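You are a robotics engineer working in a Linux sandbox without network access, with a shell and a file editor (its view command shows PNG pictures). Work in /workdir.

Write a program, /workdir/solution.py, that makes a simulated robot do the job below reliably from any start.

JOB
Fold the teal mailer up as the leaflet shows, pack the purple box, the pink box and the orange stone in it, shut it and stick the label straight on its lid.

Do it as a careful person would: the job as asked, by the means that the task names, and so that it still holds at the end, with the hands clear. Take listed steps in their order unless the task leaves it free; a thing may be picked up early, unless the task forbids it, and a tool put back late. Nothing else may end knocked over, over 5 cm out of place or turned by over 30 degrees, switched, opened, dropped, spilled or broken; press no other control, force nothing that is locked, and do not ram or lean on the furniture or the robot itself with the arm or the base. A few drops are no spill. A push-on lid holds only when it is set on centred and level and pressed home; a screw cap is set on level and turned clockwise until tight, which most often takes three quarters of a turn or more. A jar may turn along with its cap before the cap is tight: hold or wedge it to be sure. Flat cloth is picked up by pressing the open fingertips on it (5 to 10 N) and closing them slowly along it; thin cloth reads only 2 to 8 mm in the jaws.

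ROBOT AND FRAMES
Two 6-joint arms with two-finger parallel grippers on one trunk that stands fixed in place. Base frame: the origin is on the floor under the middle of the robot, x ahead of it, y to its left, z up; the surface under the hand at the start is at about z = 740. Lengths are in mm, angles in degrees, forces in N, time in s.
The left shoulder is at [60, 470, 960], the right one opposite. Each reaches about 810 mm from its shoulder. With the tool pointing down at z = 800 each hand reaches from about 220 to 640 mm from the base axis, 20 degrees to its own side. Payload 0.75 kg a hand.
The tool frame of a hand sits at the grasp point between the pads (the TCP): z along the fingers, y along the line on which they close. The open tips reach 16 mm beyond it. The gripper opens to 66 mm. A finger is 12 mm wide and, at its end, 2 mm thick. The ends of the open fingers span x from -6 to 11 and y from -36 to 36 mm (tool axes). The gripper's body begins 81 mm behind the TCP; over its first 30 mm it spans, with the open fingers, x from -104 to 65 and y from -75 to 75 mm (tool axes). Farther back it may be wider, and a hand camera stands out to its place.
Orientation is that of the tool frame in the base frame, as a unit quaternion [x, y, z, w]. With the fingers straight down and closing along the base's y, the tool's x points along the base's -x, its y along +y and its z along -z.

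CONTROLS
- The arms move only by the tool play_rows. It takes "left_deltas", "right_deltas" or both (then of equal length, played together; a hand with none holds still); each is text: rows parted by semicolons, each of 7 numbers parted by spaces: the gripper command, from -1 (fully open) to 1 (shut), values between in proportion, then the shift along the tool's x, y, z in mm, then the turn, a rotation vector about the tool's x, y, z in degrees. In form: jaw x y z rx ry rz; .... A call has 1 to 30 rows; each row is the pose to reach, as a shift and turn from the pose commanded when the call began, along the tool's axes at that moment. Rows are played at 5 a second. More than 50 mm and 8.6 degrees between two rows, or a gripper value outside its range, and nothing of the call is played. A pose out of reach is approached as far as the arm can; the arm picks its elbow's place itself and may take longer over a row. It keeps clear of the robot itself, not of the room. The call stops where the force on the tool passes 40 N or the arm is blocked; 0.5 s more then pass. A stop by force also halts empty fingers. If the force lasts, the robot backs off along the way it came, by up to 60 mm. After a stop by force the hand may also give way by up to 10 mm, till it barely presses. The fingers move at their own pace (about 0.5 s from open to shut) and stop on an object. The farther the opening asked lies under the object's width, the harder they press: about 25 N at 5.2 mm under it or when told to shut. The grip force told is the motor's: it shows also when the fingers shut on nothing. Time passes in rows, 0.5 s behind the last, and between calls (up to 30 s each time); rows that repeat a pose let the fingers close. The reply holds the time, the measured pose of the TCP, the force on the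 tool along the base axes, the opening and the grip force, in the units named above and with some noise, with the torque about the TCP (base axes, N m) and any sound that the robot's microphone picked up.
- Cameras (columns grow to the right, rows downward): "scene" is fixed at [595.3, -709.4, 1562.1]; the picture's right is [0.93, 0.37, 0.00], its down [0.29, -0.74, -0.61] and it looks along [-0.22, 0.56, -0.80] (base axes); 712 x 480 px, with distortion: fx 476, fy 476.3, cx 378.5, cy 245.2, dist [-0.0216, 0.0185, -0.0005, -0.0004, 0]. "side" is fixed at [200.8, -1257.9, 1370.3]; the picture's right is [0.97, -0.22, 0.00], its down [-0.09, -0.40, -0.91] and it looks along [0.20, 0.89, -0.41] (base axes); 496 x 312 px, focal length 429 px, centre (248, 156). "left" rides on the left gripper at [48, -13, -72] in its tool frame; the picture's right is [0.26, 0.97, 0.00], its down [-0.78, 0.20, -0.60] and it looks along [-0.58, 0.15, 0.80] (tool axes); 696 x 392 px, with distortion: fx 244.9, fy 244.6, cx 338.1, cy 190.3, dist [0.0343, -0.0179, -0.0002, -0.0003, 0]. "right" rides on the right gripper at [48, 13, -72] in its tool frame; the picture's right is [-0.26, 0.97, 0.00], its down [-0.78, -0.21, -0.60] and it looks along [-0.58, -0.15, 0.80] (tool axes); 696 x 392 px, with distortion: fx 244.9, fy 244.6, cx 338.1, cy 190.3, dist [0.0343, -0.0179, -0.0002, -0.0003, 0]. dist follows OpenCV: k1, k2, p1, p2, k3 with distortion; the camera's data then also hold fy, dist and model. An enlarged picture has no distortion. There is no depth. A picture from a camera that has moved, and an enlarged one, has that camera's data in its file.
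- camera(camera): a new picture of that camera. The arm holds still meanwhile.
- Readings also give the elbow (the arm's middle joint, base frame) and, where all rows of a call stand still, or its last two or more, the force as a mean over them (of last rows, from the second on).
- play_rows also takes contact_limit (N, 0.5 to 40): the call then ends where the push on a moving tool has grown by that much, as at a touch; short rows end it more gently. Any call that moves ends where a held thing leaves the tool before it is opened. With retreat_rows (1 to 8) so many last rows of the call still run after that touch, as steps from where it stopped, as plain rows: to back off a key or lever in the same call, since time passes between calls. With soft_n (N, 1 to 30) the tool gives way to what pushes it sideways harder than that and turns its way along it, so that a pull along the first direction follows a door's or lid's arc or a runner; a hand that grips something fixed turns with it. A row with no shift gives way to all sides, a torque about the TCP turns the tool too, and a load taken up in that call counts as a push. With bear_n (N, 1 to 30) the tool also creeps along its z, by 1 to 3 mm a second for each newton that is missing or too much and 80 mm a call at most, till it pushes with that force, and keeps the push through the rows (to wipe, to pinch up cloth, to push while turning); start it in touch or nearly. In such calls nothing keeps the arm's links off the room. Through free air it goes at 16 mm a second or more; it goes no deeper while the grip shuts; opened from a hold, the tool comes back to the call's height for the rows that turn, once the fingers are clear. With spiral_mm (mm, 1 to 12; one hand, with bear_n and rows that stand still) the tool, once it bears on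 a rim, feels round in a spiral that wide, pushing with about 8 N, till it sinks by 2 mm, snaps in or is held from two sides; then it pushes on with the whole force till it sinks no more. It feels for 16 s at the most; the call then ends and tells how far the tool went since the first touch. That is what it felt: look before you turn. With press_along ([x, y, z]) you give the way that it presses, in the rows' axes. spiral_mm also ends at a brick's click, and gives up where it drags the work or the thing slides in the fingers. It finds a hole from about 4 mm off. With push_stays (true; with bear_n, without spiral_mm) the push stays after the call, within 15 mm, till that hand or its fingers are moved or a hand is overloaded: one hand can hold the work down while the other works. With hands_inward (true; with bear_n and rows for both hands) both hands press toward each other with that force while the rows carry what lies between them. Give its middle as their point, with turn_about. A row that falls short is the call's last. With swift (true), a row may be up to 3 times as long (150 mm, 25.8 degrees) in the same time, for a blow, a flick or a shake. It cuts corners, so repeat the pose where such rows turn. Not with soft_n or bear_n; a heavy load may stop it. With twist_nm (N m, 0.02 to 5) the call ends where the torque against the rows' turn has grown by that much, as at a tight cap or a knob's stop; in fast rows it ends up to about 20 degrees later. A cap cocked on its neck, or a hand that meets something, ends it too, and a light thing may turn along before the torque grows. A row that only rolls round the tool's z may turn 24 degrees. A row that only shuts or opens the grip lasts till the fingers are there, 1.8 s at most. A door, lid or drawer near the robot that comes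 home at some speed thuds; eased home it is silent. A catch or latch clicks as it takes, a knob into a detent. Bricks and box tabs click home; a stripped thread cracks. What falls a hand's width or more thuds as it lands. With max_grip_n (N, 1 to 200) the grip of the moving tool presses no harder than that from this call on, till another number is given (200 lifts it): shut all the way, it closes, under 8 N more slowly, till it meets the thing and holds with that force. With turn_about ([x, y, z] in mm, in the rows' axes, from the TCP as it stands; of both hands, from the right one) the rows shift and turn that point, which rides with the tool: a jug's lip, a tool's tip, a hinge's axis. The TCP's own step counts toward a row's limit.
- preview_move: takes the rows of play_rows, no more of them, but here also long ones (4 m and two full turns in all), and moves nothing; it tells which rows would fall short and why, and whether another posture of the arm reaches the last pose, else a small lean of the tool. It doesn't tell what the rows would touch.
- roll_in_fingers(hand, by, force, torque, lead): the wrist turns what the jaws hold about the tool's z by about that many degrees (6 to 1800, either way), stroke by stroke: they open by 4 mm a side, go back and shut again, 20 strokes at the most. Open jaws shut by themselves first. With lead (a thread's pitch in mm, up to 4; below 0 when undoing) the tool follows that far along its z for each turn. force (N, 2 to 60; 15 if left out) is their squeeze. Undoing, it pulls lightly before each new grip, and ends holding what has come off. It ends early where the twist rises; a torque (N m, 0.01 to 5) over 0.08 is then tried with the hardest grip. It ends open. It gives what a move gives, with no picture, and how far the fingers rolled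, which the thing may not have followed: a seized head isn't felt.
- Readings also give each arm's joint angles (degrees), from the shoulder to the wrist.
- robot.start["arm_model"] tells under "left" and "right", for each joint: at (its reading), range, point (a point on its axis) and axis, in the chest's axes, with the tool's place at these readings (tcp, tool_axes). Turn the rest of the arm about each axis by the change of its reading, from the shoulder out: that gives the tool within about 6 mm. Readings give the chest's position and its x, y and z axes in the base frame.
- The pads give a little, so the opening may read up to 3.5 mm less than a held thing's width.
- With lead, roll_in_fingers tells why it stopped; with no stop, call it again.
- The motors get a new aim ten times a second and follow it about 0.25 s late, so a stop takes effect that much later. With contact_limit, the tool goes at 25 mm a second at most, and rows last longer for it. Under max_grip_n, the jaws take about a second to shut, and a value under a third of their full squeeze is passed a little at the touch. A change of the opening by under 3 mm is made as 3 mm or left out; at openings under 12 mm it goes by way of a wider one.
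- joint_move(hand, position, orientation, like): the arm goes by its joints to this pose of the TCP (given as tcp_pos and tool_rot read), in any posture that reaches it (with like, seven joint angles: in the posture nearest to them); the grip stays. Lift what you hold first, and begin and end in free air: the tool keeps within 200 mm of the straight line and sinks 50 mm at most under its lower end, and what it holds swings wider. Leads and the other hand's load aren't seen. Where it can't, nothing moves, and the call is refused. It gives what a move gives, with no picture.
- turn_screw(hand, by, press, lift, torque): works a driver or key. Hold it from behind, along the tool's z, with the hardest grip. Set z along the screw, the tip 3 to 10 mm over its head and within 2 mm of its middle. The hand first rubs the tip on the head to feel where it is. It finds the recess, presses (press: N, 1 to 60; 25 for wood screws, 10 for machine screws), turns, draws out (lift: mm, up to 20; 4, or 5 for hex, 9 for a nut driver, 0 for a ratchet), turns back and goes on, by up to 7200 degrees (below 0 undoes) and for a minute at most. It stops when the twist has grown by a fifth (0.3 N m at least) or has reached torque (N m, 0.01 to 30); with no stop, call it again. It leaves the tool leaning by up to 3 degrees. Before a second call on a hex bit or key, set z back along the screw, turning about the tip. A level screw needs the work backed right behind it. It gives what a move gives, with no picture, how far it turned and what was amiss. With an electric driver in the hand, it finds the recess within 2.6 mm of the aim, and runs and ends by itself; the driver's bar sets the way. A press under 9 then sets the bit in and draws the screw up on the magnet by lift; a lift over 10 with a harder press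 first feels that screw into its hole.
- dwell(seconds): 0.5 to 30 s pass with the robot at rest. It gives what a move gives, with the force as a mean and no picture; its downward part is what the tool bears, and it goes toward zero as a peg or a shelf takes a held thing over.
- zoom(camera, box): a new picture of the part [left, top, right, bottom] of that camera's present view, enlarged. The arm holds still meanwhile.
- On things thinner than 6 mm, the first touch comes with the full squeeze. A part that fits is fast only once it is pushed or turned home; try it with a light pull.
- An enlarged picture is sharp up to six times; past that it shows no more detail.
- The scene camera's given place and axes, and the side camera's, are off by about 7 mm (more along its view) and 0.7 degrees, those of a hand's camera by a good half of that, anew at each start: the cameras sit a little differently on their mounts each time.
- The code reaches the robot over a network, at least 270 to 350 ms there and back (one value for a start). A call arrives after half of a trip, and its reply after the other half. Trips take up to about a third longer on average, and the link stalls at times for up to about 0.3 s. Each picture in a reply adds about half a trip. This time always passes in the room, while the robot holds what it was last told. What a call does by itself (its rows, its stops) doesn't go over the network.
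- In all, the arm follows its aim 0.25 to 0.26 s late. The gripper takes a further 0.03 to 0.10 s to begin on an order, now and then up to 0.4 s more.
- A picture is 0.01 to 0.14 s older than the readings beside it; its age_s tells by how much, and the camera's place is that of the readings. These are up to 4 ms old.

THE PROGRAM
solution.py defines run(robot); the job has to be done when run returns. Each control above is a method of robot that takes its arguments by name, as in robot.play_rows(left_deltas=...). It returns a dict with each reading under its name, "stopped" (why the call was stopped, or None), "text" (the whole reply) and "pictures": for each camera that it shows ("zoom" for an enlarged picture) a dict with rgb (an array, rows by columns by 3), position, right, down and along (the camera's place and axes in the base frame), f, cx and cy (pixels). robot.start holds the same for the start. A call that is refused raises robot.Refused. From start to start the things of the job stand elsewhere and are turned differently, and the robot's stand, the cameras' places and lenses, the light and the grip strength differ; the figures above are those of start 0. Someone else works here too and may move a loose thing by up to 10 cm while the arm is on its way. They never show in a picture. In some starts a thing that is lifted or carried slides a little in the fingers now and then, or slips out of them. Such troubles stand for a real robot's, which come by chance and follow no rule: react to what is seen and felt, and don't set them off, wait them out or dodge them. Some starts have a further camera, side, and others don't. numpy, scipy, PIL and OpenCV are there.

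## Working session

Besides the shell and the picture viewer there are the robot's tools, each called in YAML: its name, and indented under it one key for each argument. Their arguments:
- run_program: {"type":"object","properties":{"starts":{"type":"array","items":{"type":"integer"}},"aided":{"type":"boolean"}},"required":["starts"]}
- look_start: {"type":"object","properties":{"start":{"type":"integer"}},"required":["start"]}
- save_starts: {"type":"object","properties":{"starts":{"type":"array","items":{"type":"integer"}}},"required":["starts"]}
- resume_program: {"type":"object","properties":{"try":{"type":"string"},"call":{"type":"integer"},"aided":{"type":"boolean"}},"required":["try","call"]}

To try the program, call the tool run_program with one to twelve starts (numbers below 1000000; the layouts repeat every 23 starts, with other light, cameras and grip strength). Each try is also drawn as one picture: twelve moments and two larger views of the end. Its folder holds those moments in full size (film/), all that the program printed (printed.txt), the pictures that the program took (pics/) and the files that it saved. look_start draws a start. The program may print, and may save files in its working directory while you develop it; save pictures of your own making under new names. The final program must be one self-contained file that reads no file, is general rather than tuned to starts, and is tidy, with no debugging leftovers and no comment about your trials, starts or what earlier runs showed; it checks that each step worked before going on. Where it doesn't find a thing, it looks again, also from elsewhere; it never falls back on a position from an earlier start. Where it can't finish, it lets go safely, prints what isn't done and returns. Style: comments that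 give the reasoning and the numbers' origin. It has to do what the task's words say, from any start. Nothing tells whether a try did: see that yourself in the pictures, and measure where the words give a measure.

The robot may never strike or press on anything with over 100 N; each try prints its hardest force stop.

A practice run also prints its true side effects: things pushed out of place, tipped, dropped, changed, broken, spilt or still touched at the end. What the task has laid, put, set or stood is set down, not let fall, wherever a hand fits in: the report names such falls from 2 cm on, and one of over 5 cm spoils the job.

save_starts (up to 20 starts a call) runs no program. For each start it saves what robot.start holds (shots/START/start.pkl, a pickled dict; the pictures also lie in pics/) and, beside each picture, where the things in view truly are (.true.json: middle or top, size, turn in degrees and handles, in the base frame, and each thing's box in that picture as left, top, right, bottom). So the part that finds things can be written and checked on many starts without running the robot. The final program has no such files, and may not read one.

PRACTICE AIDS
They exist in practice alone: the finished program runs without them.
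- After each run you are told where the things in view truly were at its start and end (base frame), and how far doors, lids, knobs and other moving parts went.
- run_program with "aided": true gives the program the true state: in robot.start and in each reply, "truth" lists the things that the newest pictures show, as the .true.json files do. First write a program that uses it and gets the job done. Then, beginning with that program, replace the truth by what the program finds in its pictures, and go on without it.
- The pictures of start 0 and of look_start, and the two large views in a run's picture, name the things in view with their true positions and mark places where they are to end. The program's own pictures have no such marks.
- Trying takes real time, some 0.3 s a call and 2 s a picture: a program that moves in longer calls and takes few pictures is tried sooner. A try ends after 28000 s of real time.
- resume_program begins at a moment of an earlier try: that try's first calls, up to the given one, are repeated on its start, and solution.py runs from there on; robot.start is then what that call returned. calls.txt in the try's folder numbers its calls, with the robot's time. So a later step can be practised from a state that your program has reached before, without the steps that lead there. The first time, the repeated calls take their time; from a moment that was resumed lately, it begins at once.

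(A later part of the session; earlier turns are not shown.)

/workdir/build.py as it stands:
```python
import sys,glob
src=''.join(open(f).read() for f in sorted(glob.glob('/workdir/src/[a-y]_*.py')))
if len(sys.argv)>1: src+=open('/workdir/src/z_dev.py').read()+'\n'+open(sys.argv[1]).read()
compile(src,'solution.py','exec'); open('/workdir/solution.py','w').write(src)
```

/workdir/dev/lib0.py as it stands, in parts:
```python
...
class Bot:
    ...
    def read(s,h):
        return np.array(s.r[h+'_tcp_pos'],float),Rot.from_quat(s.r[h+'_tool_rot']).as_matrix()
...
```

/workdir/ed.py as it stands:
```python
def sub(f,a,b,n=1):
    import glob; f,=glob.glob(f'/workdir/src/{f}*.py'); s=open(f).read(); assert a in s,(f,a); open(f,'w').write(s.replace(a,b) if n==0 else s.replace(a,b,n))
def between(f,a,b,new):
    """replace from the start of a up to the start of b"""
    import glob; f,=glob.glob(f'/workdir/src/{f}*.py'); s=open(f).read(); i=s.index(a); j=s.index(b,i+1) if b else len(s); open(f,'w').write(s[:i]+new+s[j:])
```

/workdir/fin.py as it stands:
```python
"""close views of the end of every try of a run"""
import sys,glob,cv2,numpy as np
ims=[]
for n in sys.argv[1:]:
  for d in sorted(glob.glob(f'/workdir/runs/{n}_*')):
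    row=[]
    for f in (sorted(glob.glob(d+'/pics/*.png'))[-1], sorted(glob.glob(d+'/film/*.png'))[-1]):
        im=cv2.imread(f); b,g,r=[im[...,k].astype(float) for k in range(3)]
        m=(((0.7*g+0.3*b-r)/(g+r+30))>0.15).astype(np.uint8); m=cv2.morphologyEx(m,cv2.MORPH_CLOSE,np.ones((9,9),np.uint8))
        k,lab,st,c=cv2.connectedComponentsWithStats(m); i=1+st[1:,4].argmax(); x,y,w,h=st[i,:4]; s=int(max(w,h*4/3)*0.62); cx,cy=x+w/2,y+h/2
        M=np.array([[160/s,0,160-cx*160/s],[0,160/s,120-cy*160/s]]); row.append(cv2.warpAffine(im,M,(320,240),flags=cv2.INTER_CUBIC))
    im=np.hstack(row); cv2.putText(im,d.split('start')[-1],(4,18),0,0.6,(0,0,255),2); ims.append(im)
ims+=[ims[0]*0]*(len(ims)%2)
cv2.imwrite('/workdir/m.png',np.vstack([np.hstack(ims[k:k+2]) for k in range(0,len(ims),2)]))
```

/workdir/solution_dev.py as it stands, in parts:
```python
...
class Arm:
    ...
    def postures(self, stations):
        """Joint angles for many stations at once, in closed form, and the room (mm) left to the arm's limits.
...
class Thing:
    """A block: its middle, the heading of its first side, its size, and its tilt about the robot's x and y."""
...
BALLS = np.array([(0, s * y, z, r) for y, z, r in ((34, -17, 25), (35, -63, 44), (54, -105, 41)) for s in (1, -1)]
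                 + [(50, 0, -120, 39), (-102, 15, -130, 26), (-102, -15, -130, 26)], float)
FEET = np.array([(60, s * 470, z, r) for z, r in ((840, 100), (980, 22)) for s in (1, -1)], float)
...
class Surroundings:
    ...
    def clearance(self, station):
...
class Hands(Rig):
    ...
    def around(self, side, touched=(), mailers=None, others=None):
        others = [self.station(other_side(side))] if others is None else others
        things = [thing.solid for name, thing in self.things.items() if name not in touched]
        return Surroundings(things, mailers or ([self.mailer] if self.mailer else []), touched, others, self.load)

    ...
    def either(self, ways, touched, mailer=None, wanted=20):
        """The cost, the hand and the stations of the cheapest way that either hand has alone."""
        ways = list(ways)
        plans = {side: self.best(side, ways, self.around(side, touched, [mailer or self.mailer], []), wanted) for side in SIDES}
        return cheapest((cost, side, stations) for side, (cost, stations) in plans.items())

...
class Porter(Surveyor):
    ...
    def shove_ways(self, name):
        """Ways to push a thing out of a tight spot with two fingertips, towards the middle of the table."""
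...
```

```bash
cd /workdir && cat src/d_shape.py
```

```text
# ---------------------------------------------------------------- keeping the hands clear

class Solid:
    """A convex body, given as rings of four corners each."""

    def __init__(self, rings):
        rings = np.array(rings, float)
        self.planes = np.unique(ConvexHull(rings.reshape(-1, 3)).equations.round(4), axis=0)
        edges = [(r[k], r[k - 1]) for r in rings for k in range(4)] + [(a[k], b[k]) for a, b in zip(rings, rings[1:]) for k in range(4)]
        self.points = np.unique(np.vstack([np.linspace(a, b, int(np.linalg.norm(b - a) / 22) + 2) for a, b in edges]).round(2), axis=0)

    def distance(self, points):
        return (points @ self.planes[:, :3].T + self.planes[:, 3]).max(1)


def block(middle, axes, size):
    return Solid([[middle + axes @ (vec(a, b, c) * size / 2) for a, b in ((-1, -1), (1, -1), (1, 1), (-1, 1))] for c in (-1, 1)])


class Thing:
    """A block: its middle, the heading of its first side, its size, and its tilt about the robot's x and y."""

    def __init__(self, middle, yaw, size, tilt=(0, 0)):
        self.middle, self.yaw, self.size = np.array(middle, float), yaw, np.array(size, float)
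        self.axes = turned((*tilt, 0)) @ about_z(yaw)
        self.solid = block(self.middle, self.axes, self.size)

    def gap(self, points):
        """How near the points come, seen from above."""
        return (np.abs((points - self.middle) @ self.axes) - self.size / 2)[:, :2].max(1).min()


def hand_part(*sections):
    """From rectangular sections: depth behind the fingertips, x from, x to, y from, y to."""
    return Solid([[(x0, y0, -d), (x1, y0, -d), (x1, y1, -d), (x0, y1, -d)] for d, x0, x1, y0, y1 in sections])


# Measured on pictures of the gripper; the origin is the point between the fingertips' ends.
FINGER = hand_part((0, -4.8, 4.9, 0, 2.2), (30, -16, 14, 0, 14), (65, -28, 28, 0, 25), (90, -28, 28, 0, 25))
PALM = (hand_part((88, -32, 28, -75, 75), (125, -32, 28, -75, 75)),       # rail
        hand_part((125, -37, 33, -35, 35), (245, -37, 33, -35, 35)),      # motor and wrist
        hand_part((86, 28, 64, -26, 26), (122, 28, 64, -26, 26)),         # the camera in use
        hand_part((100, -114, -32, -26, 26), (165, -114, -32, -26, 26)))  # the stalk opposite
PALM_POINTS = np.vstack([part.points for part in PALM])


def hand_points(station):
    """Points on the palm and on the fingers of a hand at this station."""
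    tip, R, jaw = station
    finger = FINGER.points + (0, 16.5 * (1 - jaw), 0)
    return PALM_POINTS @ R.T + tip, np.vstack([finger, finger * (1, -1, 1)]) @ R.T + tip


def hand_distance(station, points, fingers=True):
    """How near the points come to the hand, or to its palm alone."""
    tip, R, jaw = station
    local = (points - tip) @ R
    local = local[(np.abs(local - (-25, 0, -120)) < (140, 125, 175)).all(1)]
    if not len(local):
        return 50.0
    parts = [part.distance(local).min() for part in PALM]
    if fingers:
        parts.append(FINGER.distance(np.c_[local[:, 0], np.abs(local[:, 1]) - 16.5 * (1 - jaw), local[:, 2]]).min())
    return min(parts)


def hands_apart(a, b):
    """The gap between two hands at these stations, less 4 mm as their shapes are only sampled."""
    return min(hand_distance(a, np.vstack(hand_points(b))), hand_distance(b, np.vstack(hand_points(a)))) - 4


def plate_distance(points):
    """The plate that carries the arms ends at x = 175 and is 833 high."""
    return np.maximum(points[:, 0] - 175, points[:, 2] - 833).min()


# The robot refuses poses in which one of these balls (x, y, z from the fingertips, radius) would meet a plate 10 mm shorter
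# and 4 mm lower, or a ball round an arm's foot or shoulder. Fitted to the answers of preview_move, to within 6 mm.
BALLS = np.array([(0, s * y, z, r) for y, z, r in ((34, -17, 25), (35, -63, 44), (54, -105, 41)) for s in (1, -1)]
                 + [(50, 0, -120, 39), (-102, 15, -130, 26), (-102, -15, -130, 26)], float)
FEET = np.array([(60, s * 470, z, r) for z, r in ((840, 96), (980, 18)) for s in (1, -1)], float)


def body_room(tip, R):
    middles = BALLS[:, :3] @ R.T + tip
    plate = np.linalg.norm(np.maximum(middles[:, ::2] - (165, 829), 0), axis=1)
    feet = (np.linalg.norm(middles[:, None] - FEET[:, :3], axis=2) - FEET[:, 3]).min(1)
    return (np.minimum(plate, feet) - BALLS[:, 3]).min()


class Surroundings:
    """What a hand has to keep clear of: the table, the robot's own plate, things, card that stands up, the other hand."""

    def __init__(self, things, mailers, touched=(), others=(), load=None):
        self.things, self.others, self.load = things, others, load
        names = [name for name in PANELS if name not in touched or name == "floor"]
        card = np.unique(np.vstack([np.empty((0, 3))] + [card_points(mailer, names) for mailer in mailers]).round(1), axis=0)
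        self.points = np.vstack([card[card[:, 2] > TABLE + 8]] + [thing.points for thing in things])

    def clearance(self, station):
        palm, fingers = hand_points(station)
        hand = np.vstack([palm, fingers])
        gaps = [palm[:, 2].min() - TABLE - CARD, plate_distance(hand), body_room(*station[:2]), hand_distance(station, self.points)]
        gaps += [thing.distance(hand).min() for thing in self.things]
        gaps += [hands_apart(station, other) for other in self.others]
        if self.load:
            tip, R = station[:2]
            gaps += [self.load.distance((self.points - tip) @ R).min(), plate_distance(self.load.points @ R.T + tip)]
            gaps += [thing.distance(self.load.points @ R.T + tip).min() for thing in self.things]
        return min(gaps)


def some(stations, count=5):
    """The station of approach, and a few of the rest from the first to the last."""
    return stations[:1] + [stations[k] for k in np.unique(np.linspace(1, len(stations) - 1, count).round().astype(int)) if len(stations) > 1]


def cheapest(plans):
    """Of plans that begin with their cost."""
    return min(plans, key=lambda plan: plan[0], default=(np.inf, None, None, None))


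def leaning(out, lean, slant=0.0, roll=0.0):
    """Tool axes: the fingers down and closing along out, the wrist leaning towards out, then slanted round it."""
    return turned(out * slant) @ tool_axes(-UP * cosd(lean) - out * sind(lean), out) @ about_z(roll)


def low_corner(R, width=2.2):
    """How far a fingertip's lowest corner lies under its middle."""
    return 5 * abs(R[2, 0]) + width * abs(R[2, 1])


def backed(station, distance, jaw=None):
    """The station drawn back along the fingers."""
    return station[0] - distance * station[1][:, 2], station[1], station[2] if jaw is None else jaw


def raised(station, height):
    return (station[0] + UP * height,) + tuple(station[1:])


class Hands(Rig):
    """The robot, choosing among ways to hold its hands and finding paths between them.

    A station is the place of the fingertips, the tool's axes and the jaw. A way is a cost and a list of stations."""

    def __init__(self, robot):
        super().__init__(robot)
        self.mailer = None
        self.things = {}         # what else stands on the table, by name

    def station(self, side):
        return self.arms[side].aim() + (self.arms[side].jaw,)

    def around(self, side, touched=(), mailers=None, others=None):
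        others = [self.station(other_side(side))] if others is None else others
        things = [thing.solid for name, thing in self.things.items() if name not in touched]
        return Surroundings(things, mailers or ([self.mailer] if self.mailer else []), touched, others, self.load)

    def rank(self, side, ways, around, count=1, wanted=20):
        """The cheapest ways, once tight reach and a clearance of less than wanted (mm) are charged for."""
        arm, reached, found = self.arms[side], [], []
        for cost, stations in ways:
            q, room = arm.postures(stations)
            # Between stations that are near each other the hand goes straight, so no joint may swing round.
            near = np.linalg.norm(np.diff([s[0] for s in stations], axis=0), axis=1) < 95
            cost += sum(more for stop, more in arm.stops if np.abs(q - stop).max(1).min() < 8)
            if cost < np.inf and room.min() > 0 and np.abs(np.diff(q, axis=0))[near].max(initial=0) < 100:
                reached.append((cost + max(0, 30 - room.min()) ** 2 / 30 + np.abs(q[:, 5]).max() / 60, len(reached), stations, q))
        for cost, _, stations, q in sorted(reached):
            if len(found) >= count and cost >= found[count - 1][0]:
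                break
            gap = wanted
            for station, angles in zip(some(stations), some(list(q))):
                if gap > 3:
                    # The robot shuns its own body by its readings, which are a little off.
                    tcp, R = arm.chain(angles)[:2]
                    gap = min(gap, around.clearance(station), body_room(tcp + R @ TIP, R) - 3)
            if gap > 3:
                found = sorted(found + [(cost + (wanted - gap) ** 2 / 6, stations)], key=lambda f: f[0])
        return found[:count]

    def best(self, side, ways, around, wanted=20):
        return (self.rank(side, ways, around, 1, wanted) or [(np.inf, None)])[0]

    def choose(self, side, ways, around, purpose):
        stations = self.best(side, ways, around)[1]
        if stations is None:
            raise Trouble(f"the {side} hand has no room to {purpose}")
        return stations

    def either(self, ways, touched, mailer=None, wanted=20):
        """The cost, the hand and the stations of the cheapest way that either hand has alone."""
        ways = list(ways)
        plans = {side: self.best(side, ways, self.around(side, touched, [mailer or self.mailer], []), wanted) for side in SIDES}
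        return cheapest((cost, side, stations) for side, (cost, stations) in plans.items())

    def pair(self, side, ways, touched, helps, held, mailers):
        """The cost, the hand and its stations, and the other hand's, which stays at the end of its way to help.

        Loose goods are left out of account, as they can be put aside."""
        works = self.rank(side, ways, self.around(side, [*touched, *GOODS], mailers[:1], []), 20)
        holds = self.rank(other_side(side), helps, self.around(other_side(side), [*held, *GOODS], mailers, []), 300) if works else []
        found = (np.inf, side, None, None)
        for (cost, work), (more, hold) in itertools.product(works, holds):
            gap = 20
            for a, b in itertools.product(some(work)[::-1], hold[::-1]) if cost + more < found[0] else ():
                gap = min(gap, hands_apart(a, b))
                if gap <= 3:
                    break
            else:
                found = cheapest([found, (cost + more + (20 - gap) ** 2 / 6, side, work, hold)])
        return found

    def travel(self, side, goal, settle=False):
        """Go from one free place to another by the joints, over whatever stands between."""
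        arm, around, start = self.arms[side], self.around(side), self.station(side)
        enough = min(25, around.clearance(start) - 2, around.clearance(goal) - 2)
        paths = []
        for height in (0, 40, 80, 130, 190, 250):
            ends = []
            for tip, R, jaw in (start, goal):
                above = [(tip + UP * height + unit((arm.points[1] - tip) * (1, 1, 0)) * back, R, jaw) for back in range(0, height + 1, 20)]
                ends.append(above[np.argmax(np.minimum(arm.postures(above)[1], 3))])
            q = arm.postures([start] + ends + [goal])[0]
            rows = []
            for a, b, jaw in zip(q, q[1:], (start[2], goal[2], goal[2])):
                count = int(np.ceil(np.abs((b - a) / (3, 3, 4, 7, 6, 7)).max() + 1e-6))
                rows += [(a + (b - a) * f, jaw) for f in np.arange(1, count + 1) / count]
            poses = [arm.true_pose(q, way=np.zeros(6)) + (jaw,) for q, jaw in rows[::2]]
            paths.append((min(around.clearance((tcp + R @ TIP, R, jaw)) for tcp, R, jaw in poses), rows))
            if paths[-1][0] >= enough:
                break
        rows = max(paths, key=lambda path: path[0])[1]
        rows[-1] = (arm.posture(*goal[:2], rows[-1][0])[0], goal[2])
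        self.play(side, rows, settle)

    def rest(self, side):
        """The hand's station beside the work, high and out of the way."""
        return vec(300, 400 * self.arms[side].sign, 1000), tool_axes(-UP, vec(0, 1, 0)), OPEN

    def park(self, side):
        if np.linalg.norm(self.station(side)[0] - self.rest(side)[0]) > 5:
            self.travel(side, self.rest(side))

    def approach(self, side, stations):
        """Bring a hand to the first of its stations, after sending the other aside if that one is near any."""
        other = self.station(other_side(side))
        if min(np.linalg.norm(other[0] - s[0]) for s in stations) < 330:
            self.park(other_side(side))
        self.travel(side, stations[0])
```

```bash
cd /workdir && cat src/f_goods.py
```

```text
# ---------------------------------------------------------------- moving the goods

WORKPLACE = Mailer(385, 30, -90)         # where both arms reach all parts of the blank best
GRIPS = {"orange stone": 20, "pink box": 10, "purple box": 10}       # N; the boxes are light cartons


def side_of(thing):
    return SIDES[int(thing.middle[1] < 0)]


def as_met(mailer, name):
    """The mailer as the hand has to reckon with it. With the long box the hand fits between brim and lid only just, but both give."""
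    return mailer.folded({"front": 83, "lid": -6}) if name == "purple box" and mailer.locked() else mailer


def in_tray(thing, mailer):
    return mailer.locked() and (np.abs(mailer.local(thing.middle)[:2]) < (HALF_X, HALF_Y)).all()


def carry_ways(thing, berth, mailer):
    """Ways to take a thing across its width and lay it in its berth.

    In the tray the hand may be tipped away from the lid. The long box then rests on an edge, 14 mm before its middle."""
    length, width, height = thing.size
    spares, firsts = ((8,), range(0, 29, 4)) if in_tray(thing, mailer) else ((26, 14), (0,))
    lasts = (0, 17) if in_tray(berth, mailer) else (0,)
    # One fingertip ends 3.5 mm above the table and the other at most 7, which is still under the round stone's widest part.
    for slant, rise, roll, along in itertools.product((0, -10, 10, -20, 20, -30, 30), (0, -3.5, 3.5), (0, 180), (0, -0.2, 0.2)):
        grip = leaning(vec(0, 1, 0), np.degrees(rise / width), slant, roll)
        spot = vec(along * length, 0, 3.5 + low_corner(grip, width / 2) - height / 2)
        for spare, end, first, last in itertools.product(spares, (0, 180), firsts, lasts):
            P, Q = turned(mailer.axes[:, 0] * first), turned(mailer.axes[:, 0] * last) @ berth.axes @ about_z(end)
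            take = (thing.middle + UP * 7 * sind(first) + P @ thing.axes @ spot, P @ thing.axes @ grip, jaw_for(width + spare))
            lay = (berth.middle + UP * 14 * sind(last) + Q @ spot, Q @ grip, jaw_for(width + 6))
            # The hand comes in along its fingers, but once the thing's ends are between the walls it may not move lengthwise.
            rim = (lay[0] + 45 * unit(cross(berth.axes[:, 0], cross(berth.axes[:, 0], lay[1][:, 2]))), *lay[1:])
            cost = abs(slant) / 8 + 5 * abs(rise) + 25 * abs(along) + (26 - spare) / 3 + (first + last) / 2
            yield cost, [(take[0] + 70 * P @ UP, *take[1:]), take, backed(rim, 35), rim, lay]


class Porter(Surveyor):
    def on_table(self, points):
        """How far the points stay from the table's edges."""
        near, far = self.table
        return min((points[..., :2] - near).min(), (far - points[..., :2]).min())

    def recognise(self, view, name):
        """Note where this picture shows one of the goods, near its last place. Returns how far it was off, or None."""
        old = self.things[name]
        thing, score = find_goods([view], name, region(old.middle, 130), old.middle[2] - old.size[2] / 2)
        if score > FOUND:
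            self.things[name] = thing
            return np.linalg.norm(thing.middle - old.middle) + abs(wrap(thing.yaw - old.yaw, 180))

    def spot(self, name):
        """Look at one of the goods from near by, and all over the table if it has gone from there."""
        middle, side = self.things[name].middle, side_of(self.things[name])
        self.park(other_side(side))
        if self.recognise(self.peer(side, middle, 260, 15), name) is None:
            thing, score = find_goods(self.overlook(420), name)
            if score < FOUND:
                raise Trouble(f"the {name} is nowhere to be seen")
            self.things[name] = thing

    def slid(self, side, name, thing, take):
        """How far the held thing is off its place between the pads, along its length, in the tool's axes."""
        view, (tip, R) = self.look(side), self.arms[side].tip()
        # The picture is read as if the thing should be lying on the table at the origin.
        grip, axes = (take[0] - thing.middle) @ thing.axes + UP * (TABLE + thing.size[2] / 2), thing.axes.T @ take[1]
        view.p, view.R = grip + axes @ R.T @ (view.p - tip), axes @ R.T @ view.R
        seen, score = find_goods([view], name, region(np.zeros(2), 30))
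        return (score > FOUND) * np.clip(seen.middle[0], -20, 20) * axes[0]

    def plan_shift(self, name, berth, start=None):
        return self.either(carry_ways(start or self.things[name], berth, self.mailer), [name], as_met(self.mailer, name), 10)

    def shift(self, name, berth):
        """Pick one of the goods up and set it down in the berth."""
        # It may be moved while the hand is on its way, so the last look is from right above it.
        for count in range(5):
            _, side, stations = self.plan_shift(name, berth)
            if stations is None:
                self.shove(name)
                continue
            self.approach(side, stations)
            off = 0 if in_tray(self.things[name], self.mailer) else self.recognise(self.look(side), name)
            if off is None and count < 3:        # after that it is the fingers that hide it
                self.spot(name)
            elif off is None or off < 12:
                break
        else:
            raise Trouble(f"the hands get no hold of the {name}")
        arm, thing = self.arms[side], self.things[name]
        ways = [(cost + np.linalg.norm(turn_of(way[1][1].T @ stations[1][1])) / 4, way) for cost, way in carry_ways(thing, berth, self.mailer)]
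        above, take, over, rim, lay = self.best(side, ways, self.around(side, [name], [as_met(self.mailer, name)], []), 10)[1] or stations
        self.travel(side, above)
        self.go(side, [((2 * take[0] + above[0]) / 3, take[1])], settle=True)
        self.go(side, [take], step=8)
        self.go(side, [take[:2] + (SHUT,)] * 6, max_grip_n=GRIPS[name])
        if not 10 < arm.opening < thing.size[1] + 8:
            raise Trouble(f"the {name} is not in the jaws")
        self.load = block((thing.middle - take[0]) @ take[1], take[1].T @ thing.axes, thing.size)
        del self.things[name]
        try:
            self.go(side, [above[:2] + (SHUT,)], step=15)
            self.travel(side, over[:2] + (SHUT,))
            off = lay[1] @ self.slid(side, name, thing, take) if thing.size[0] < 100 else 0      # else its ends are out of view
            rim, lay = ((tip - off, R, jaw) for tip, R, jaw in (rim, lay))
            self.go(side, [rim[:2]], step=15, settle=True)
            if arm.opening < 10:
                raise Trouble(f"the {name} has slipped out of the jaws")
        except Trouble:
            self.things[name] = Thing((*arm.tip()[0][:2], TABLE + thing.size[2] / 2), thing.yaw, thing.size)
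            raise
        self.load, self.things[name] = None, berth
        self.go(side, [lay[:2], arm.pushing(lay[:2], -2 * UP)], step=6, free=False)
        self.go(side, [lay] * 3 + [rim, over], step=15, max_grip_n=200)

    def shift_to_best(self, name, plans):
        """Of costs and berths. Returns whether any can be reached."""
        cost, berth = cheapest(plans)[:2]
        if np.isfinite(cost):
            self.shift(name, berth)
        return np.isfinite(cost)

    def room_round(self, name, thing):
        """The gap, seen from above, between a thing at this place and all else."""
        points = np.vstack([other.solid.points for n, other in self.things.items() if n != name] + [card_points(self.mailer)])
        return min(thing.gap(points), thing.solid.points[:, 0].min() - 175)

    def shove_ways(self, name):
        """Ways to push a thing out of a tight spot with two fingertips, towards the middle of the table."""
        thing, middle = self.things[name], WORKPLACE.at(0, 0, 0)
        for k, s, distance in itertools.product((0, 1), (1, -1), range(40, 200, 30)):
            way = s * thing.axes[:, k]
            rooms = [self.room_round(name, Thing(thing.middle + way * d, thing.yaw, thing.size)) for d in range(10, distance + 1, 10)]
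            gain = np.linalg.norm(thing.middle - middle) - np.linalg.norm(thing.middle + way * distance - middle)
            if gain > -15 and min(rooms) > min(0, self.room_round(name, thing) - 4) and self.on_table(thing.middle + way * distance) > 30:
                for slant, lean, roll in itertools.product((0, -15, 15, -30, 30), (0, -6, 6, -10, 10, -14, 14), range(0, 360, 30)):
                    R = leaning(cross(UP, way), lean, slant, roll)
                    start = thing.middle - way * (thing.size[k] / 2 + 14) + UP * (5 + low_corner(R, 10) - thing.size[2] / 2)
                    shifts = (70 * UP, 0, way * (distance + 9), way * distance, way * distance + 70 * UP)
                    yield (abs(slant) / 8 + abs(lean) / 2 + 2 * (roll % 90 > 0) + distance / 10 - gain / 5 - 2 * min(rooms[-1], 60),
                           [(start + shift, R, SHUT if roll % 180 else jaw_for(16)) for shift in shifts])

    def shove(self, name):
        _, side, stations = self.either(self.shove_ways(name), [name], wanted=10)
        if stations is None or in_tray(self.things[name], self.mailer):
            raise Trouble(f"the hands have no room at the {name}")
        self.approach(side, stations)
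        self.go(side, stations[1:], step=7, free=False)       # close to its foot the arm takes haste for a collision
        thing = self.things[name]
        self.things[name] = Thing(thing.middle + stations[3][0] - stations[1][0], thing.yaw, thing.size)
        self.spot(name)

    def put_aside(self, name, points, onward=None):
        """Move one of the goods clear of these points and of all later work, to where it can be taken on to its onward berth.

        Returns whether there was such a place."""
        self.spot(name)
        for _ in range(3):
            if self.plan_shift(name, self.things[name])[2]:
                break
            self.shove(name)
        thing, (near, far), workplace, berths = self.things[name], self.table, card_points(WORKPLACE), []
        arms = [arm for arm in self.arms.values() if np.linalg.norm(thing.middle - arm.points[1]) < 690 or arm.side == side_of(thing)]
        for x, y, yaw in itertools.product(np.arange(near[0] + 35, 720, 25), np.arange(near[1] + 30, far[1] - 29, 25), (0, 90)):
            berth = Thing((x, y, TABLE + thing.size[2] / 2), yaw, thing.size)
            within_reach = any(np.linalg.norm(berth.middle - arm.points[1]) < 690 for arm in arms)
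            if within_reach and berth.gap(points) > 22 and self.on_table(berth.solid.points) > 10 and self.room_round(name, berth) > 20:
                merit = (min(berth.gap(workplace), 100) + min(berth.gap(points), 70) + 2 * min(self.room_round(name, berth), 50)
                         + min(self.on_table(berth.solid.points), 30))
                berths.append((np.linalg.norm(berth.middle - thing.middle) / 10 - merit, berth))
        # A hold that is tight where the thing lies is so for every berth. Best is the first place that is easy too.
        here, found = self.plan_shift(name, thing)[0], []
        for _, berth in sorted(berths, key=lambda b: b[0])[:100]:
            there, away = self.plan_shift(name, berth)[0] - here, self.plan_shift(name, onward or berth, berth)[0]
            found.append((max(0, there - 15) + max(0, away - (40 if onward else 10)), berth))
            if found[-1][0] == 0:
                break
        return self.shift_to_best(name, found)

    def fetch(self):
        """Bring goods out of tight spots, as the upright lid will make them harder still to get at."""
        for name in GOODS:
            if self.plan_shift(name, self.things[name])[0] > 12:
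                self.put_aside(name, card_points(self.mailer))

    def hand_over(self, name):
        """Lay one of the goods on flat card, from where the other hand can take it to its half of the table. Returns whether it can."""
        thing, side, plans = self.things[name], other_side(side_of(self.things[name])), []
        for (panel, x, y), yaw in itertools.product((("back", 0, 162), ("outer L", -153, 0), ("outer R", 153, 0)), range(0, 180, 45)):
            if self.mailer.angles[panel] < 5:
                berth = Thing(self.mailer.at(x, y, CARD + thing.size[2] / 2), yaw, thing.size)
                away = self.best(side, carry_ways(berth, berth, self.mailer), self.around(side, [name], others=[]), 10)[0]
                plans.append((self.plan_shift(name, berth)[0] + away, berth))
        return self.shift_to_best(name, plans)

    def clear(self, points):
        """Put aside the goods that lie on the table within 20 mm of these points."""
        points = points[points[:, 2] < TABLE + 45]
        for name in GOODS:
            if len(points) and name in self.things and self.things[name].gap(points) < 20:
                if not (self.put_aside(name, points) or (self.hand_over(name) and self.put_aside(name, points))):
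                    raise Trouble(f"there is no room to put the {name} aside")
```

```bash
cd /workdir && cat /tmp/pocket3.py; echo ------; cat /tmp/foot3.py; echo -----; cat x.py; echo ----; cat lg.sh; diff <(python3 - <<'E'
print(open('cand_169.py').read())
E
) <(python3 build.py >/dev/null; cat solution.py; cp cand_158.py solution.py)
```

```text
import os,itertools,time
os.chdir('/tmp')
src=open('/workdir/solution_dev.py').read()
from multiprocessing import Pool
old="itertools.product((0, -15, 15, -30, 30), (0, -8, 8), (0, 90, 180, 270))"
def job(v):
    r,grid=v
    s=src.replace('((840, 100), (980, 22))',f'((840, {r}), (980, 16))').replace(old,grid or old)
    G={'DRY':1,'__name__':'dry'}; exec(s,G); np=G['np']; Thing=G['Thing']
    class R0: start=G['START0'](); Refused=RuntimeError
    J=G['restore'](R0,'170_start142/ck_f.pkl'); [setattr(a,'stops',[]) for a in J.arms.values()]
    T=dict(J.things); out=''; t0=time.time()
    for (x,y),dl in itertools.product(((223,-417),(227,-417),(231,-417),(235,-417),(226,-380),(226,-343)),(-4,0,4)):
        J.things['pink box']=th=Thing((x,y,748),86,T['pink box'].size)
        for n in ('label','feeder'): J.things[n]=Thing(T[n].middle+(x-227+dl,0,0),T[n].yaw,T[n].size)
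        c,side,st=J.either(J.shove_ways('pink box'),['pink box'],wanted=10)
        if st is None: out+='   -   '; continue
        ar=J.around(side,['pink box'],others=[]); out+=f"{min(ar.clearance(s) for s in st):3.0f}/{np.linalg.norm(st[3][0]-st[1][0]):<3.0f}"
    return f'{v[0]:3d} {out} {(time.time()-t0)/18:.1f}s'
if __name__=='__main__':
    fine="itertools.product((0, -15, 15, -30, 30), (0, -6, 6, -10, 10, -14, 14), range(0, 360, 30))"
    for r in Pool(2).map(job,[(0,None),(92,None),(92,fine),(96,fine)]): print(r)
------
import pickle,re,numpy as np,collections,sys
sys.path.insert(0,'/workdir')
import cand_169 as S
from scipy.optimize import differential_evolution
out=sum((pickle.load(open(f'/workdir/runs/{r}_start142/prev.pkl','rb'))[0] for r in (172,173)),[])
st=pickle.load(open('/workdir/shots/22/start.pkl','rb'))
A={s:S.Arm(s,st) for s in S.SIDES}
D=[]
for side,tip,R,q,t in out:
    ok='every row' in t
    if not ok and 'body' not in t: print(t[:150]); continue
    m=re.search(r'short by ([\d.]+) mm and ([\d.]+)',t)
    D.append((ok,tip,R,A[side].chain(q)[2],float(m[1]) if m else 0,side,q))
ok=np.array([d[0] for d in D]); print(len(D),(~ok).sum())
B=np.array([S.BALLS[:,:3]@d[2].T+d[1] for d in D]); sh=np.array([d[3][1] for d in D]); el=np.array([d[3][2] for d in D])
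rad=np.linalg.norm((B-sh[:,None])[...,:2],axis=2); Z=B[...,2]; r=S.BALLS[:,3]
d=(el-sh)[:,None]; f=np.clip(((B-sh[:,None])*d).sum(2)/(d*d).sum(2),0,1); up=np.linalg.norm(B-sh[:,None]-f[...,None]*d,axis=2)-r
grp=np.array([0,0,1,1,2,2,3,4,4])
def rep(name,model,bounds):
    def loss(p): g=model(p); return (np.maximum(0,np.where(ok,-g,g)+1)).sum()
    res=differential_evolution(loss,bounds,seed=0,tol=1e-3,maxiter=400,popsize=12); g=model(res.x)
    print(name,res.x.round(1),round(res.fun)); print(' bad',np.sort(g[~ok])[-14:].round(),'ok',np.sort(g[ok])[:14].round(),(g[ok]<0).sum(),(g[~ok]>0).sum()); return res.x
sph=lambda z,R:np.hypot(rad,Z-z)-r-R
d0=sph(840,0)
for k in range(5):
    m=d0[:,grp==k].min(1); others=d0[:,grp!=k].min(1)
    print(k,'ok',np.sort(m[ok])[:12].round(),'bad alone',np.sort(m[~ok&(others>m+8)])[-8:].round())
rep('2 spheres+dr',lambda p:np.minimum(sph(p[0],0)-np.array(p[3:8])[grp],sph(p[1],p[2])).min(1),[(780,900),(940,1020),(0,60)]+[(70,125)]*5)
-----
def run(robot):
    J=dev(robot,until=1)
    TRACE.update(['shove'])


    log('FETCH',J.n)
    for k in range(5):
        try:
            name='pink box'; log('cost',J.plan_shift(name,J.things[name])[0])
            if J.plan_shift(name, J.things[name])[0] > 12: J.put_aside(name, card_points(J.mailer))
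            break
        except Trouble as e: log('T',e); J.withdraw()
----
cat runs/$1_*/log.txt | sed 's/ feL.*//; s/ wL9.*//' | cut -c1-200 | awk '/^         tray/{printf " %s\n",$0;next}{printf "\n%s",$0}' | grep -v '^$' | sed 's/  */ /g'
134c134
<         self.stops = []                          # postures in which the arm was stopped short, to be shunned
---
>         self.stops = []                          # postures in which the arm was stopped short, each with the cost of trying again
362c362
<                 arm.stops.append(arm.q)
---
>                 arm.stops.append((arm.q, 50 if reply["stopped"] else np.inf))       # what is out of reach will stay so
1105,1106c1105,1106
< # The robot refuses poses in which one of these balls (x, y, z from the fingertips, radius) would meet a plate
< # 10 mm shorter and 4 mm lower. Fitted to the answers of preview_move, to within 6 mm.
---
> # The robot refuses poses in which one of these balls (x, y, z from the fingertips, radius) would meet a plate 10 mm shorter
> # and 4 mm lower, or a ball round an arm's foot or shoulder. Fitted to the answers of preview_move, to within 6 mm.
1108a1109
> FEET = np.array([(60, s * 470, z, r) for z, r in ((840, 96), (980, 18)) for s in (1, -1)], float)
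1111,1113c1112,1116
< def plate_room(tip, R):
<     beyond = (BALLS[:, :3] @ R.T + tip)[:, ::2] - (165, 829)
<     return (np.linalg.norm(np.maximum(beyond, 0), axis=1) - BALLS[:, 3]).min()
---
> def body_room(tip, R):
>     middles = BALLS[:, :3] @ R.T + tip
>     plate = np.linalg.norm(np.maximum(middles[:, ::2] - (165, 829), 0), axis=1)
>     feet = (np.linalg.norm(middles[:, None] - FEET[:, :3], axis=2) - FEET[:, 3]).min(1)
>     return (np.minimum(plate, feet) - BALLS[:, 3]).min()
1128c1131
<         gaps = [palm[:, 2].min() - TABLE - CARD, plate_distance(hand), plate_room(*station[:2]), hand_distance(station, self.points)]
---
>         gaps = [palm[:, 2].min() - TABLE - CARD, plate_distance(hand), body_room(*station[:2]), hand_distance(station, self.points)]
1192,1193c1195,1196
<             if room.min() > 0 and np.abs(np.diff(q, axis=0))[near].max(initial=0) < 100:
<                 cost += 50 * sum(np.abs(q - stop).max(1).min() < 8 for stop in arm.stops)
---
>             cost += sum(more for stop, more in arm.stops if np.abs(q - stop).max(1).min() < 8)
>             if cost < np.inf and room.min() > 0 and np.abs(np.diff(q, axis=0))[near].max(initial=0) < 100:
1201c1204
<                     # The robot shuns its plate by its own readings, which are a little off.
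---
>                     # The robot shuns its own body by its readings, which are a little off.
1203c1206
<                     gap = min(gap, around.clearance(station), plate_room(tcp + R @ TIP, R) - 3)
---
>                     gap = min(gap, around.clearance(station), body_room(tcp + R @ TIP, R) - 3)
1546c1549
<                 for slant, lean, roll in itertools.product((0, -15, 15, -30, 30), (0, -8, 8), (0, 90, 180, 270)):
---
>                 for slant, lean, roll in itertools.product((0, -15, 15, -30, 30), (0, -6, 6, -10, 10, -14, 14), range(0, 360, 30)):
1550c1553
<                     yield (abs(slant) / 8 + abs(lean) / 2 + distance / 10 - gain / 5 - 2 * min(rooms[-1], 60),
---
>                     yield (abs(slant) / 8 + abs(lean) / 2 + 2 * (roll % 90 > 0) + distance / 10 - gain / 5 - 2 * min(rooms[-1], 60),
1558c1561
<         self.go(side, stations[1:], step=12, free=False)
---
>         self.go(side, stations[1:], step=7, free=False)       # close to its foot the arm takes haste for a collision
2745d2747
< 
```

```bash
cd /workdir && PYTHONPATH=. python3 - <<'E'
from ed import *
sub('f_',"itertools.product((0, -15, 15, -30, 30), (0, -6, 6, -10, 10, -14, 14), range(0, 360, 30))","itertools.product((0, -15, 15, -30, 30), (0, -8, 8), (0, 90, 180, 270))")
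sub('f_'," + 2 * (roll % 90 > 0)","")
sub('d_',"""would meet a plate 10 mm shorter
# and 4 mm lower, or a ball round an arm's foot or shoulder. Fitted to the answers of preview_move, to within 6 mm.""",
"""would meet a plate 10 mm shorter
# and 4 mm lower, or have its middle in a ball round an arm's foot or shoulder. Fitted to the answers of preview_move.""")
sub('d_',"((840, 96), (980, 18))","((840, 121), (980, 44))")
sub('d_',"""    plate = np.linalg.norm(np.maximum(middles[:, ::2] - (165, 829), 0), axis=1)
    feet = (np.linalg.norm(middles[:, None] - FEET[:, :3], axis=2) - FEET[:, 3]).min(1)
    return (np.minimum(plate, feet) - BALLS[:, 3]).min()""","""    plate = np.linalg.norm(np.maximum(middles[:, ::2] - (165, 829), 0), axis=1) - BALLS[:, 3]
    feet = np.linalg.norm(middles[:, None] - FEET[:, :3], axis=2) - FEET[:, 3]
    return min(plate.min(), feet.min())""")
E
python3 build.py x.py; cp solution.py solution_dev.py; cp cand_158.py solution.py
cat > /tmp/pocket4.py <<'E'
import os,itertools,time
os.chdir('/tmp')
src=open('/workdir/solution_dev.py').read()
from multiprocessing import Pool
def job(v):
    r,r2=v
    s=src.replace('((840, 121), (980, 44))',f'((840, {r}), (980, {r2}))')
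    G={'DRY':1,'__name__':'dry'}; exec(s,G); np=G['np']; Thing=G['Thing']
    class R0: start=G['START0'](); Refused=RuntimeError
    J=G['restore'](R0,'170_start142/ck_f.pkl'); [setattr(a,'stops',[]) for a in J.arms.values()]
    T=dict(J.things); out=''; t0=time.time()
    for (x,y),dl in itertools.product(((223,-417),(227,-417),(231,-417),(235,-417),(226,-380),(226,-343),(226,-325)),(-4,0,4)):
        J.things['pink box']=th=Thing((x,y,748),86,T['pink box'].size)
        for n in ('label','feeder'): J.things[n]=Thing(T[n].middle+(x-227+dl,0,0),T[n].yaw,T[n].size)
        c,side,st=J.either(J.shove_ways('pink box'),['pink box'],wanted=10)
        if st is None: out+=f'\n {x} {y} {dl}  -   '; continue
        ar=J.around(side,['pink box'],others=[]); q=J.arms[side].postures(st)[0]
        out+=f"\n {x} {y} {dl} c{c:4.0f} clear{min(ar.clearance(s) for s in st):3.0f} d{(st[3][0]-st[1][0]).round()} q{q[1].round()}"
    return f'{v} {out} {(time.time()-t0)/21:.1f}s'
if __name__=='__main__':
    for r in Pool(3).map(job,[(0,0),(121,44),(121,50)]): print(r)
E
python3 /tmp/pocket4.py
```

```text
(0, 0) 
 223 -417 -4 c -34 clear  7 d[  9. 130.   0.] q[ -1.   9. 154.   4.  25.   1.]
 223 -417 0 c -34 clear  7 d[  9. 130.   0.] q[ -1.   9. 154.   4.  25.   1.]
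 223 -417 4 c -60 clear  4 d[  7. 100.   0.] q[ -1.   9. 154.   4.  25.   1.]
 227 -417 -4 c -38 clear  4 d[  7. 100.   0.] q[  18.    8.  158.  -32.   24. -125.]
 227 -417 0 c -46 clear  4 d[  7. 100.   0.] q[  18.    8.  158.  -32.   24. -125.]
 227 -417 4 c -66 clear  4 d[  7. 100.   0.] q[ -1.   9. 153.   4.  25.   1.]
 231 -417 -4 c -44 clear  4 d[  7. 100.   0.] q[  18.    9.  157.  -32.   24. -125.]
 231 -417 0 c -52 clear  4 d[  7. 100.   0.] q[  18.    9.  157.  -32.   24. -125.]
 231 -417 4 c -67 clear  4 d[  7. 100.   0.] q[ -1.  10. 153.   4.  26.   1.]
 235 -417 -4 c -49 clear  4 d[  7. 100.   0.] q[  17.    9.  156.  -32.   25. -126.]
 235 -417 0 c -57 clear  4 d[  7. 100.   0.] q[  17.    9.  156.  -32.   25. -126.]
 235 -417 4 c -67 clear  4 d[  7. 100.   0.] q[ -1.  10. 152.   4.  26.   1.]
 226 -380 -4 c -59 clear  4 d[ 5. 70.  0.] q[  29.    9.  155.  -25.   27. -121.]
 226 -380 0 c -59 clear  4 d[ 5. 70.  0.] q[  29.    9.  155.  -25.   27. -121.]
 226 -380 4 c -64 clear  5 d[ 5. 70.  0.] q[  9.   9. 153.   8.  25.   9.]
 226 -343 -4 c -54 clear  4 d[ 3. 40.  0.] q[  38.   11.  151.  -19.   30. -118.]
 226 -343 0 c -54 clear  4 d[ 3. 40.  0.] q[  38.   11.  151.  -19.   30. -118.]
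 226 -343 4 c -57 clear  7 d[ 3. 40.  0.] q[ 19.  10. 151.  11.  26.  16.]
 226 -325 -4 c -25 clear  4 d[ 3. 40.  0.] q[  41.   12.  148.  -17.   32. -117.]
 226 -325 0 c -27 clear  6 d[ 3. 40.  0.] q[ 24.  11. 150.  12.  27.  20.]
 226 -325 4 c -28 clear  7 d[ 3. 40.  0.] q[ 24.  11. 150.  12.  27.  20.] 0.6s
(121, 44) 
 223 -417 -4 c -34 clear  7 d[  9. 130.   0.] q[ -1.   9. 154.   4.  25.   1.]
 223 -417 0 c -34 clear  7 d[  9. 130.   0.] q[ -1.   9. 154.   4.  25.   1.]
 223 -417 4 c -60 clear  4 d[  7. 100.   0.] q[ -1.   9. 154.   4.  25.   1.]
 227 -417 -4 c -36 clear  7 d[  9. 130.   0.] q[ -1.   9. 153.   4.  25.   1.]
 227 -417 0 c -36 clear  7 d[  9. 130.   0.] q[ -1.   9. 153.   4.  25.   1.]
 227 -417 4 c -66 clear  4 d[  7. 100.   0.] q[ -1.   9. 153.   4.  25.   1.]
 231 -417 -4 c -36 clear  7 d[  9. 130.   0.] q[ -1.  10. 153.   4.  26.   1.]
 231 -417 0 c -36 clear  7 d[  9. 130.   0.] q[ -1.  10. 153.   4.  26.   1.]
 231 -417 4 c -67 clear  4 d[  7. 100.   0.] q[ -1.  10. 153.   4.  26.   1.]
 235 -417 -4 c -32 clear  7 d[  9. 130.   0.] q[ -1.  10. 152.   4.  26.   1.]
 235 -417 0 c -32 clear  7 d[  9. 130.   0.] q[ -1.  10. 152.   4.  26.   1.]
 235 -417 4 c -67 clear  4 d[  7. 100.   0.] q[ -1.  10. 152.   4.  26.   1.]
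 226 -380 -4 c -22 clear  6 d[  7. 100.   0.] q[  9.   9. 153.   8.  25.   9.]
 226 -380 0 c -23 clear  7 d[  7. 100.   0.] q[  9.   9. 153.   8.  25.   9.]
 226 -380 4 c -64 clear  5 d[ 5. 70.  0.] q[  9.   9. 153.   8.  25.   9.]
 226 -343 -4  -   
 226 -343 0 c -54 clear  5 d[ 3. 40.  0.] q[ 19.  10. 151.  11.  26.  16.]
 226 -343 4 c -57 clear  7 d[ 3. 40.  0.] q[ 19.  10. 151.  11.  26.  16.]
 226 -325 -4 c -25 clear  4 d[ 3. 40.  0.] q[  41.   12.  148.  -17.   32. -117.]
 226 -325 0 c -27 clear  6 d[ 3. 40.  0.] q[ 24.  11. 150.  12.  27.  20.]
 226 -325 4 c -28 clear  7 d[ 3. 40.  0.] q[ 24.  11. 150.  12.  27.  20.] 0.6s
(121, 50) 
 223 -417 -4 c -34 clear  7 d[  9. 130.   0.] q[ -1.   9. 154.   4.  25.   1.]
 223 -417 0 c -34 clear  7 d[  9. 130.   0.] q[ -1.   9. 154.   4.  25.   1.]
 223 -417 4 c -60 clear  4 d[  7. 100.   0.] q[ -1.   9. 154.   4.  25.   1.]
 227 -417 -4 c -36 clear  7 d[  9. 130.   0.] q[ -1.   9. 153.   4.  25.   1.]
 227 -417 0 c -36 clear  7 d[  9. 130.   0.] q[ -1.   9. 153.   4.  25.   1.]
 227 -417 4 c -66 clear  4 d[  7. 100.   0.] q[ -1.   9. 153.   4.  25.   1.]
 231 -417 -4 c -36 clear  7 d[  9. 130.   0.] q[ -1.  10. 153.   4.  26.   1.]
 231 -417 0 c -36 clear  7 d[  9. 130.   0.] q[ -1.  10. 153.   4.  26.   1.]
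 231 -417 4 c -67 clear  4 d[  7. 100.   0.] q[ -1.  10. 153.   4.  26.   1.]
 235 -417 -4 c -32 clear  7 d[  9. 130.   0.] q[ -1.  10. 152.   4.  26.   1.]
 235 -417 0 c -32 clear  7 d[  9. 130.   0.] q[ -1.  10. 152.   4.  26.   1.]
 235 -417 4 c -67 clear  4 d[  7. 100.   0.] q[ -1.  10. 152.   4.  26.   1.]
 226 -380 -4 c -22 clear  6 d[  7. 100.   0.] q[  9.   9. 153.   8.  25.   9.]
 226 -380 0 c -23 clear  7 d[  7. 100.   0.] q[  9.   9. 153.   8.  25.   9.]
 226 -380 4 c -64 clear  5 d[ 5. 70.  0.] q[  9.   9. 153.   8.  25.   9.]
 226 -343 -4  -   
 226 -343 0 c -54 clear  5 d[ 3. 40.  0.] q[ 19.  10. 151.  11.  26.  16.]
 226 -343 4 c -57 clear  7 d[ 3. 40.  0.] q[ 19.  10. 151.  11.  26.  16.]
 226 -325 -4 c -25 clear  4 d[ 3. 40.  0.] q[  41.   12.  148.  -17.   32. -117.]
 226 -325 0 c -27 clear  6 d[ 3. 40.  0.] q[ 24.  11. 150.  12.  27.  20.]
 226 -325 4 c -28 clear  7 d[ 3. 40.  0.] q[ 24.  11. 150.  12.  27.  20.] 0.6s
```

```bash
cd /workdir && python3 fin.py 169 && echo ok
```

```text
ok
```

View /workdir/m.png

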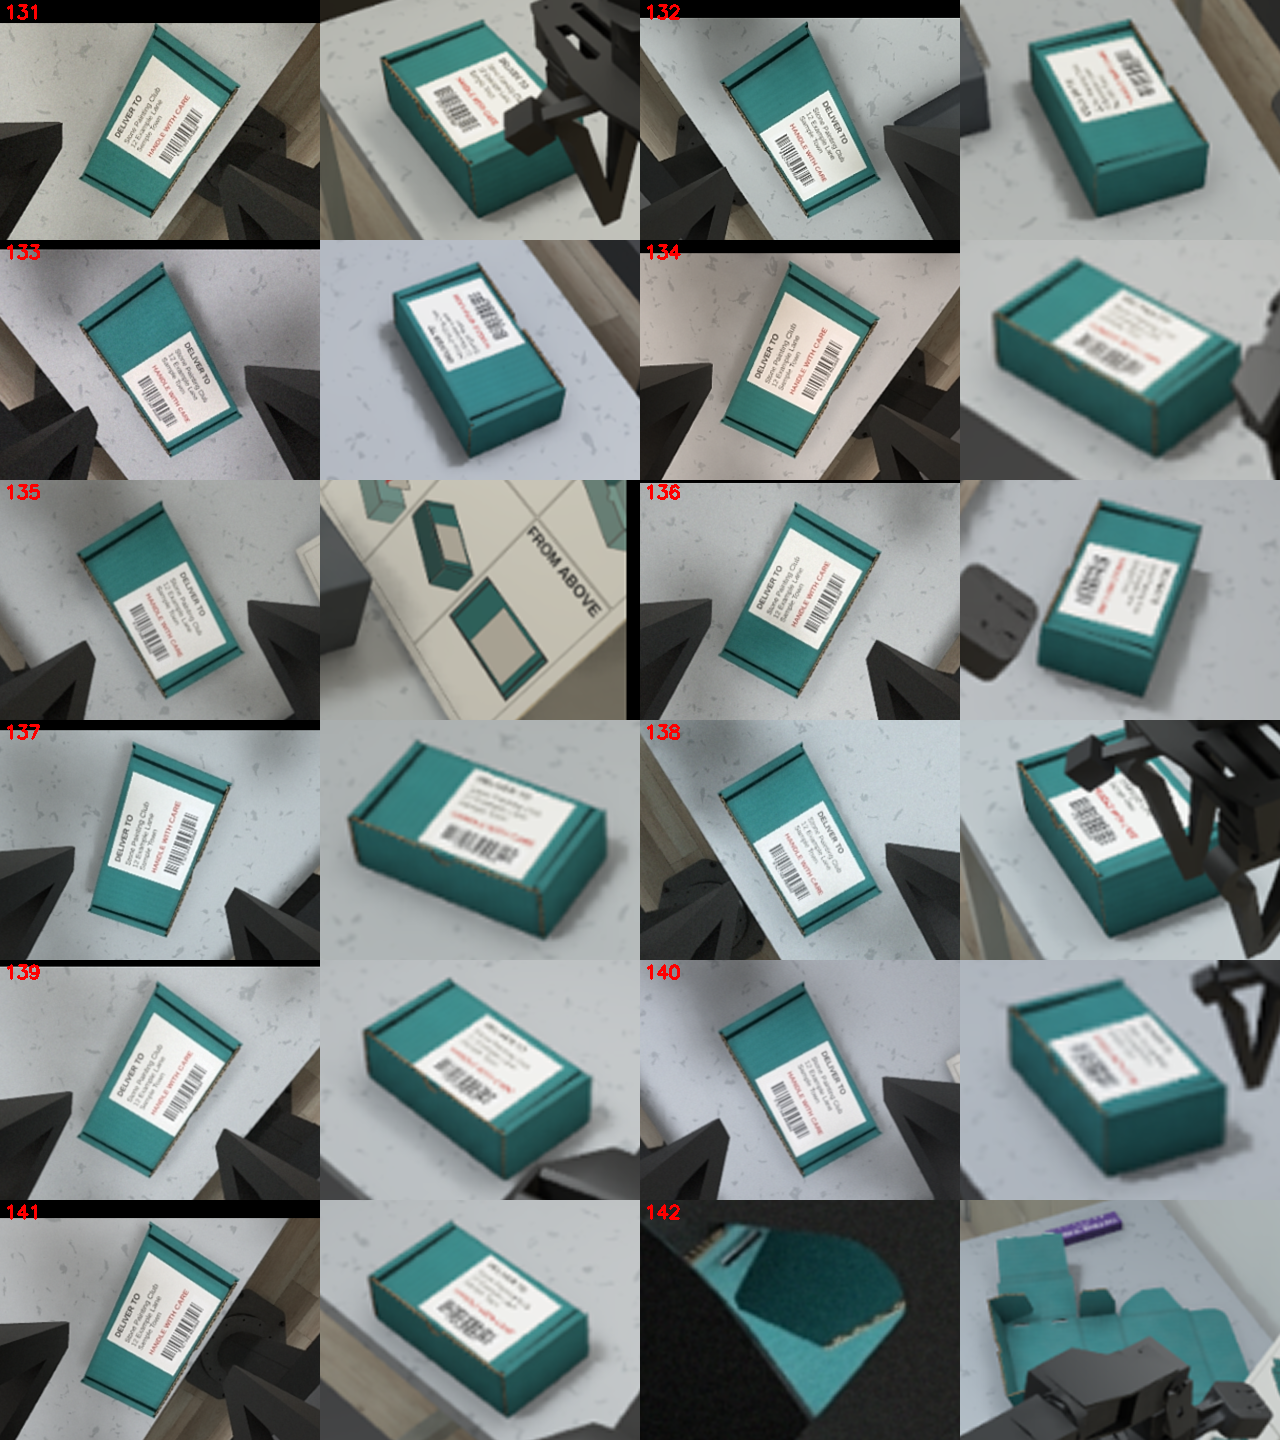

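```bash
cd /workdir && cp solution_dev.py solution.py
```

```text
(no output)
```

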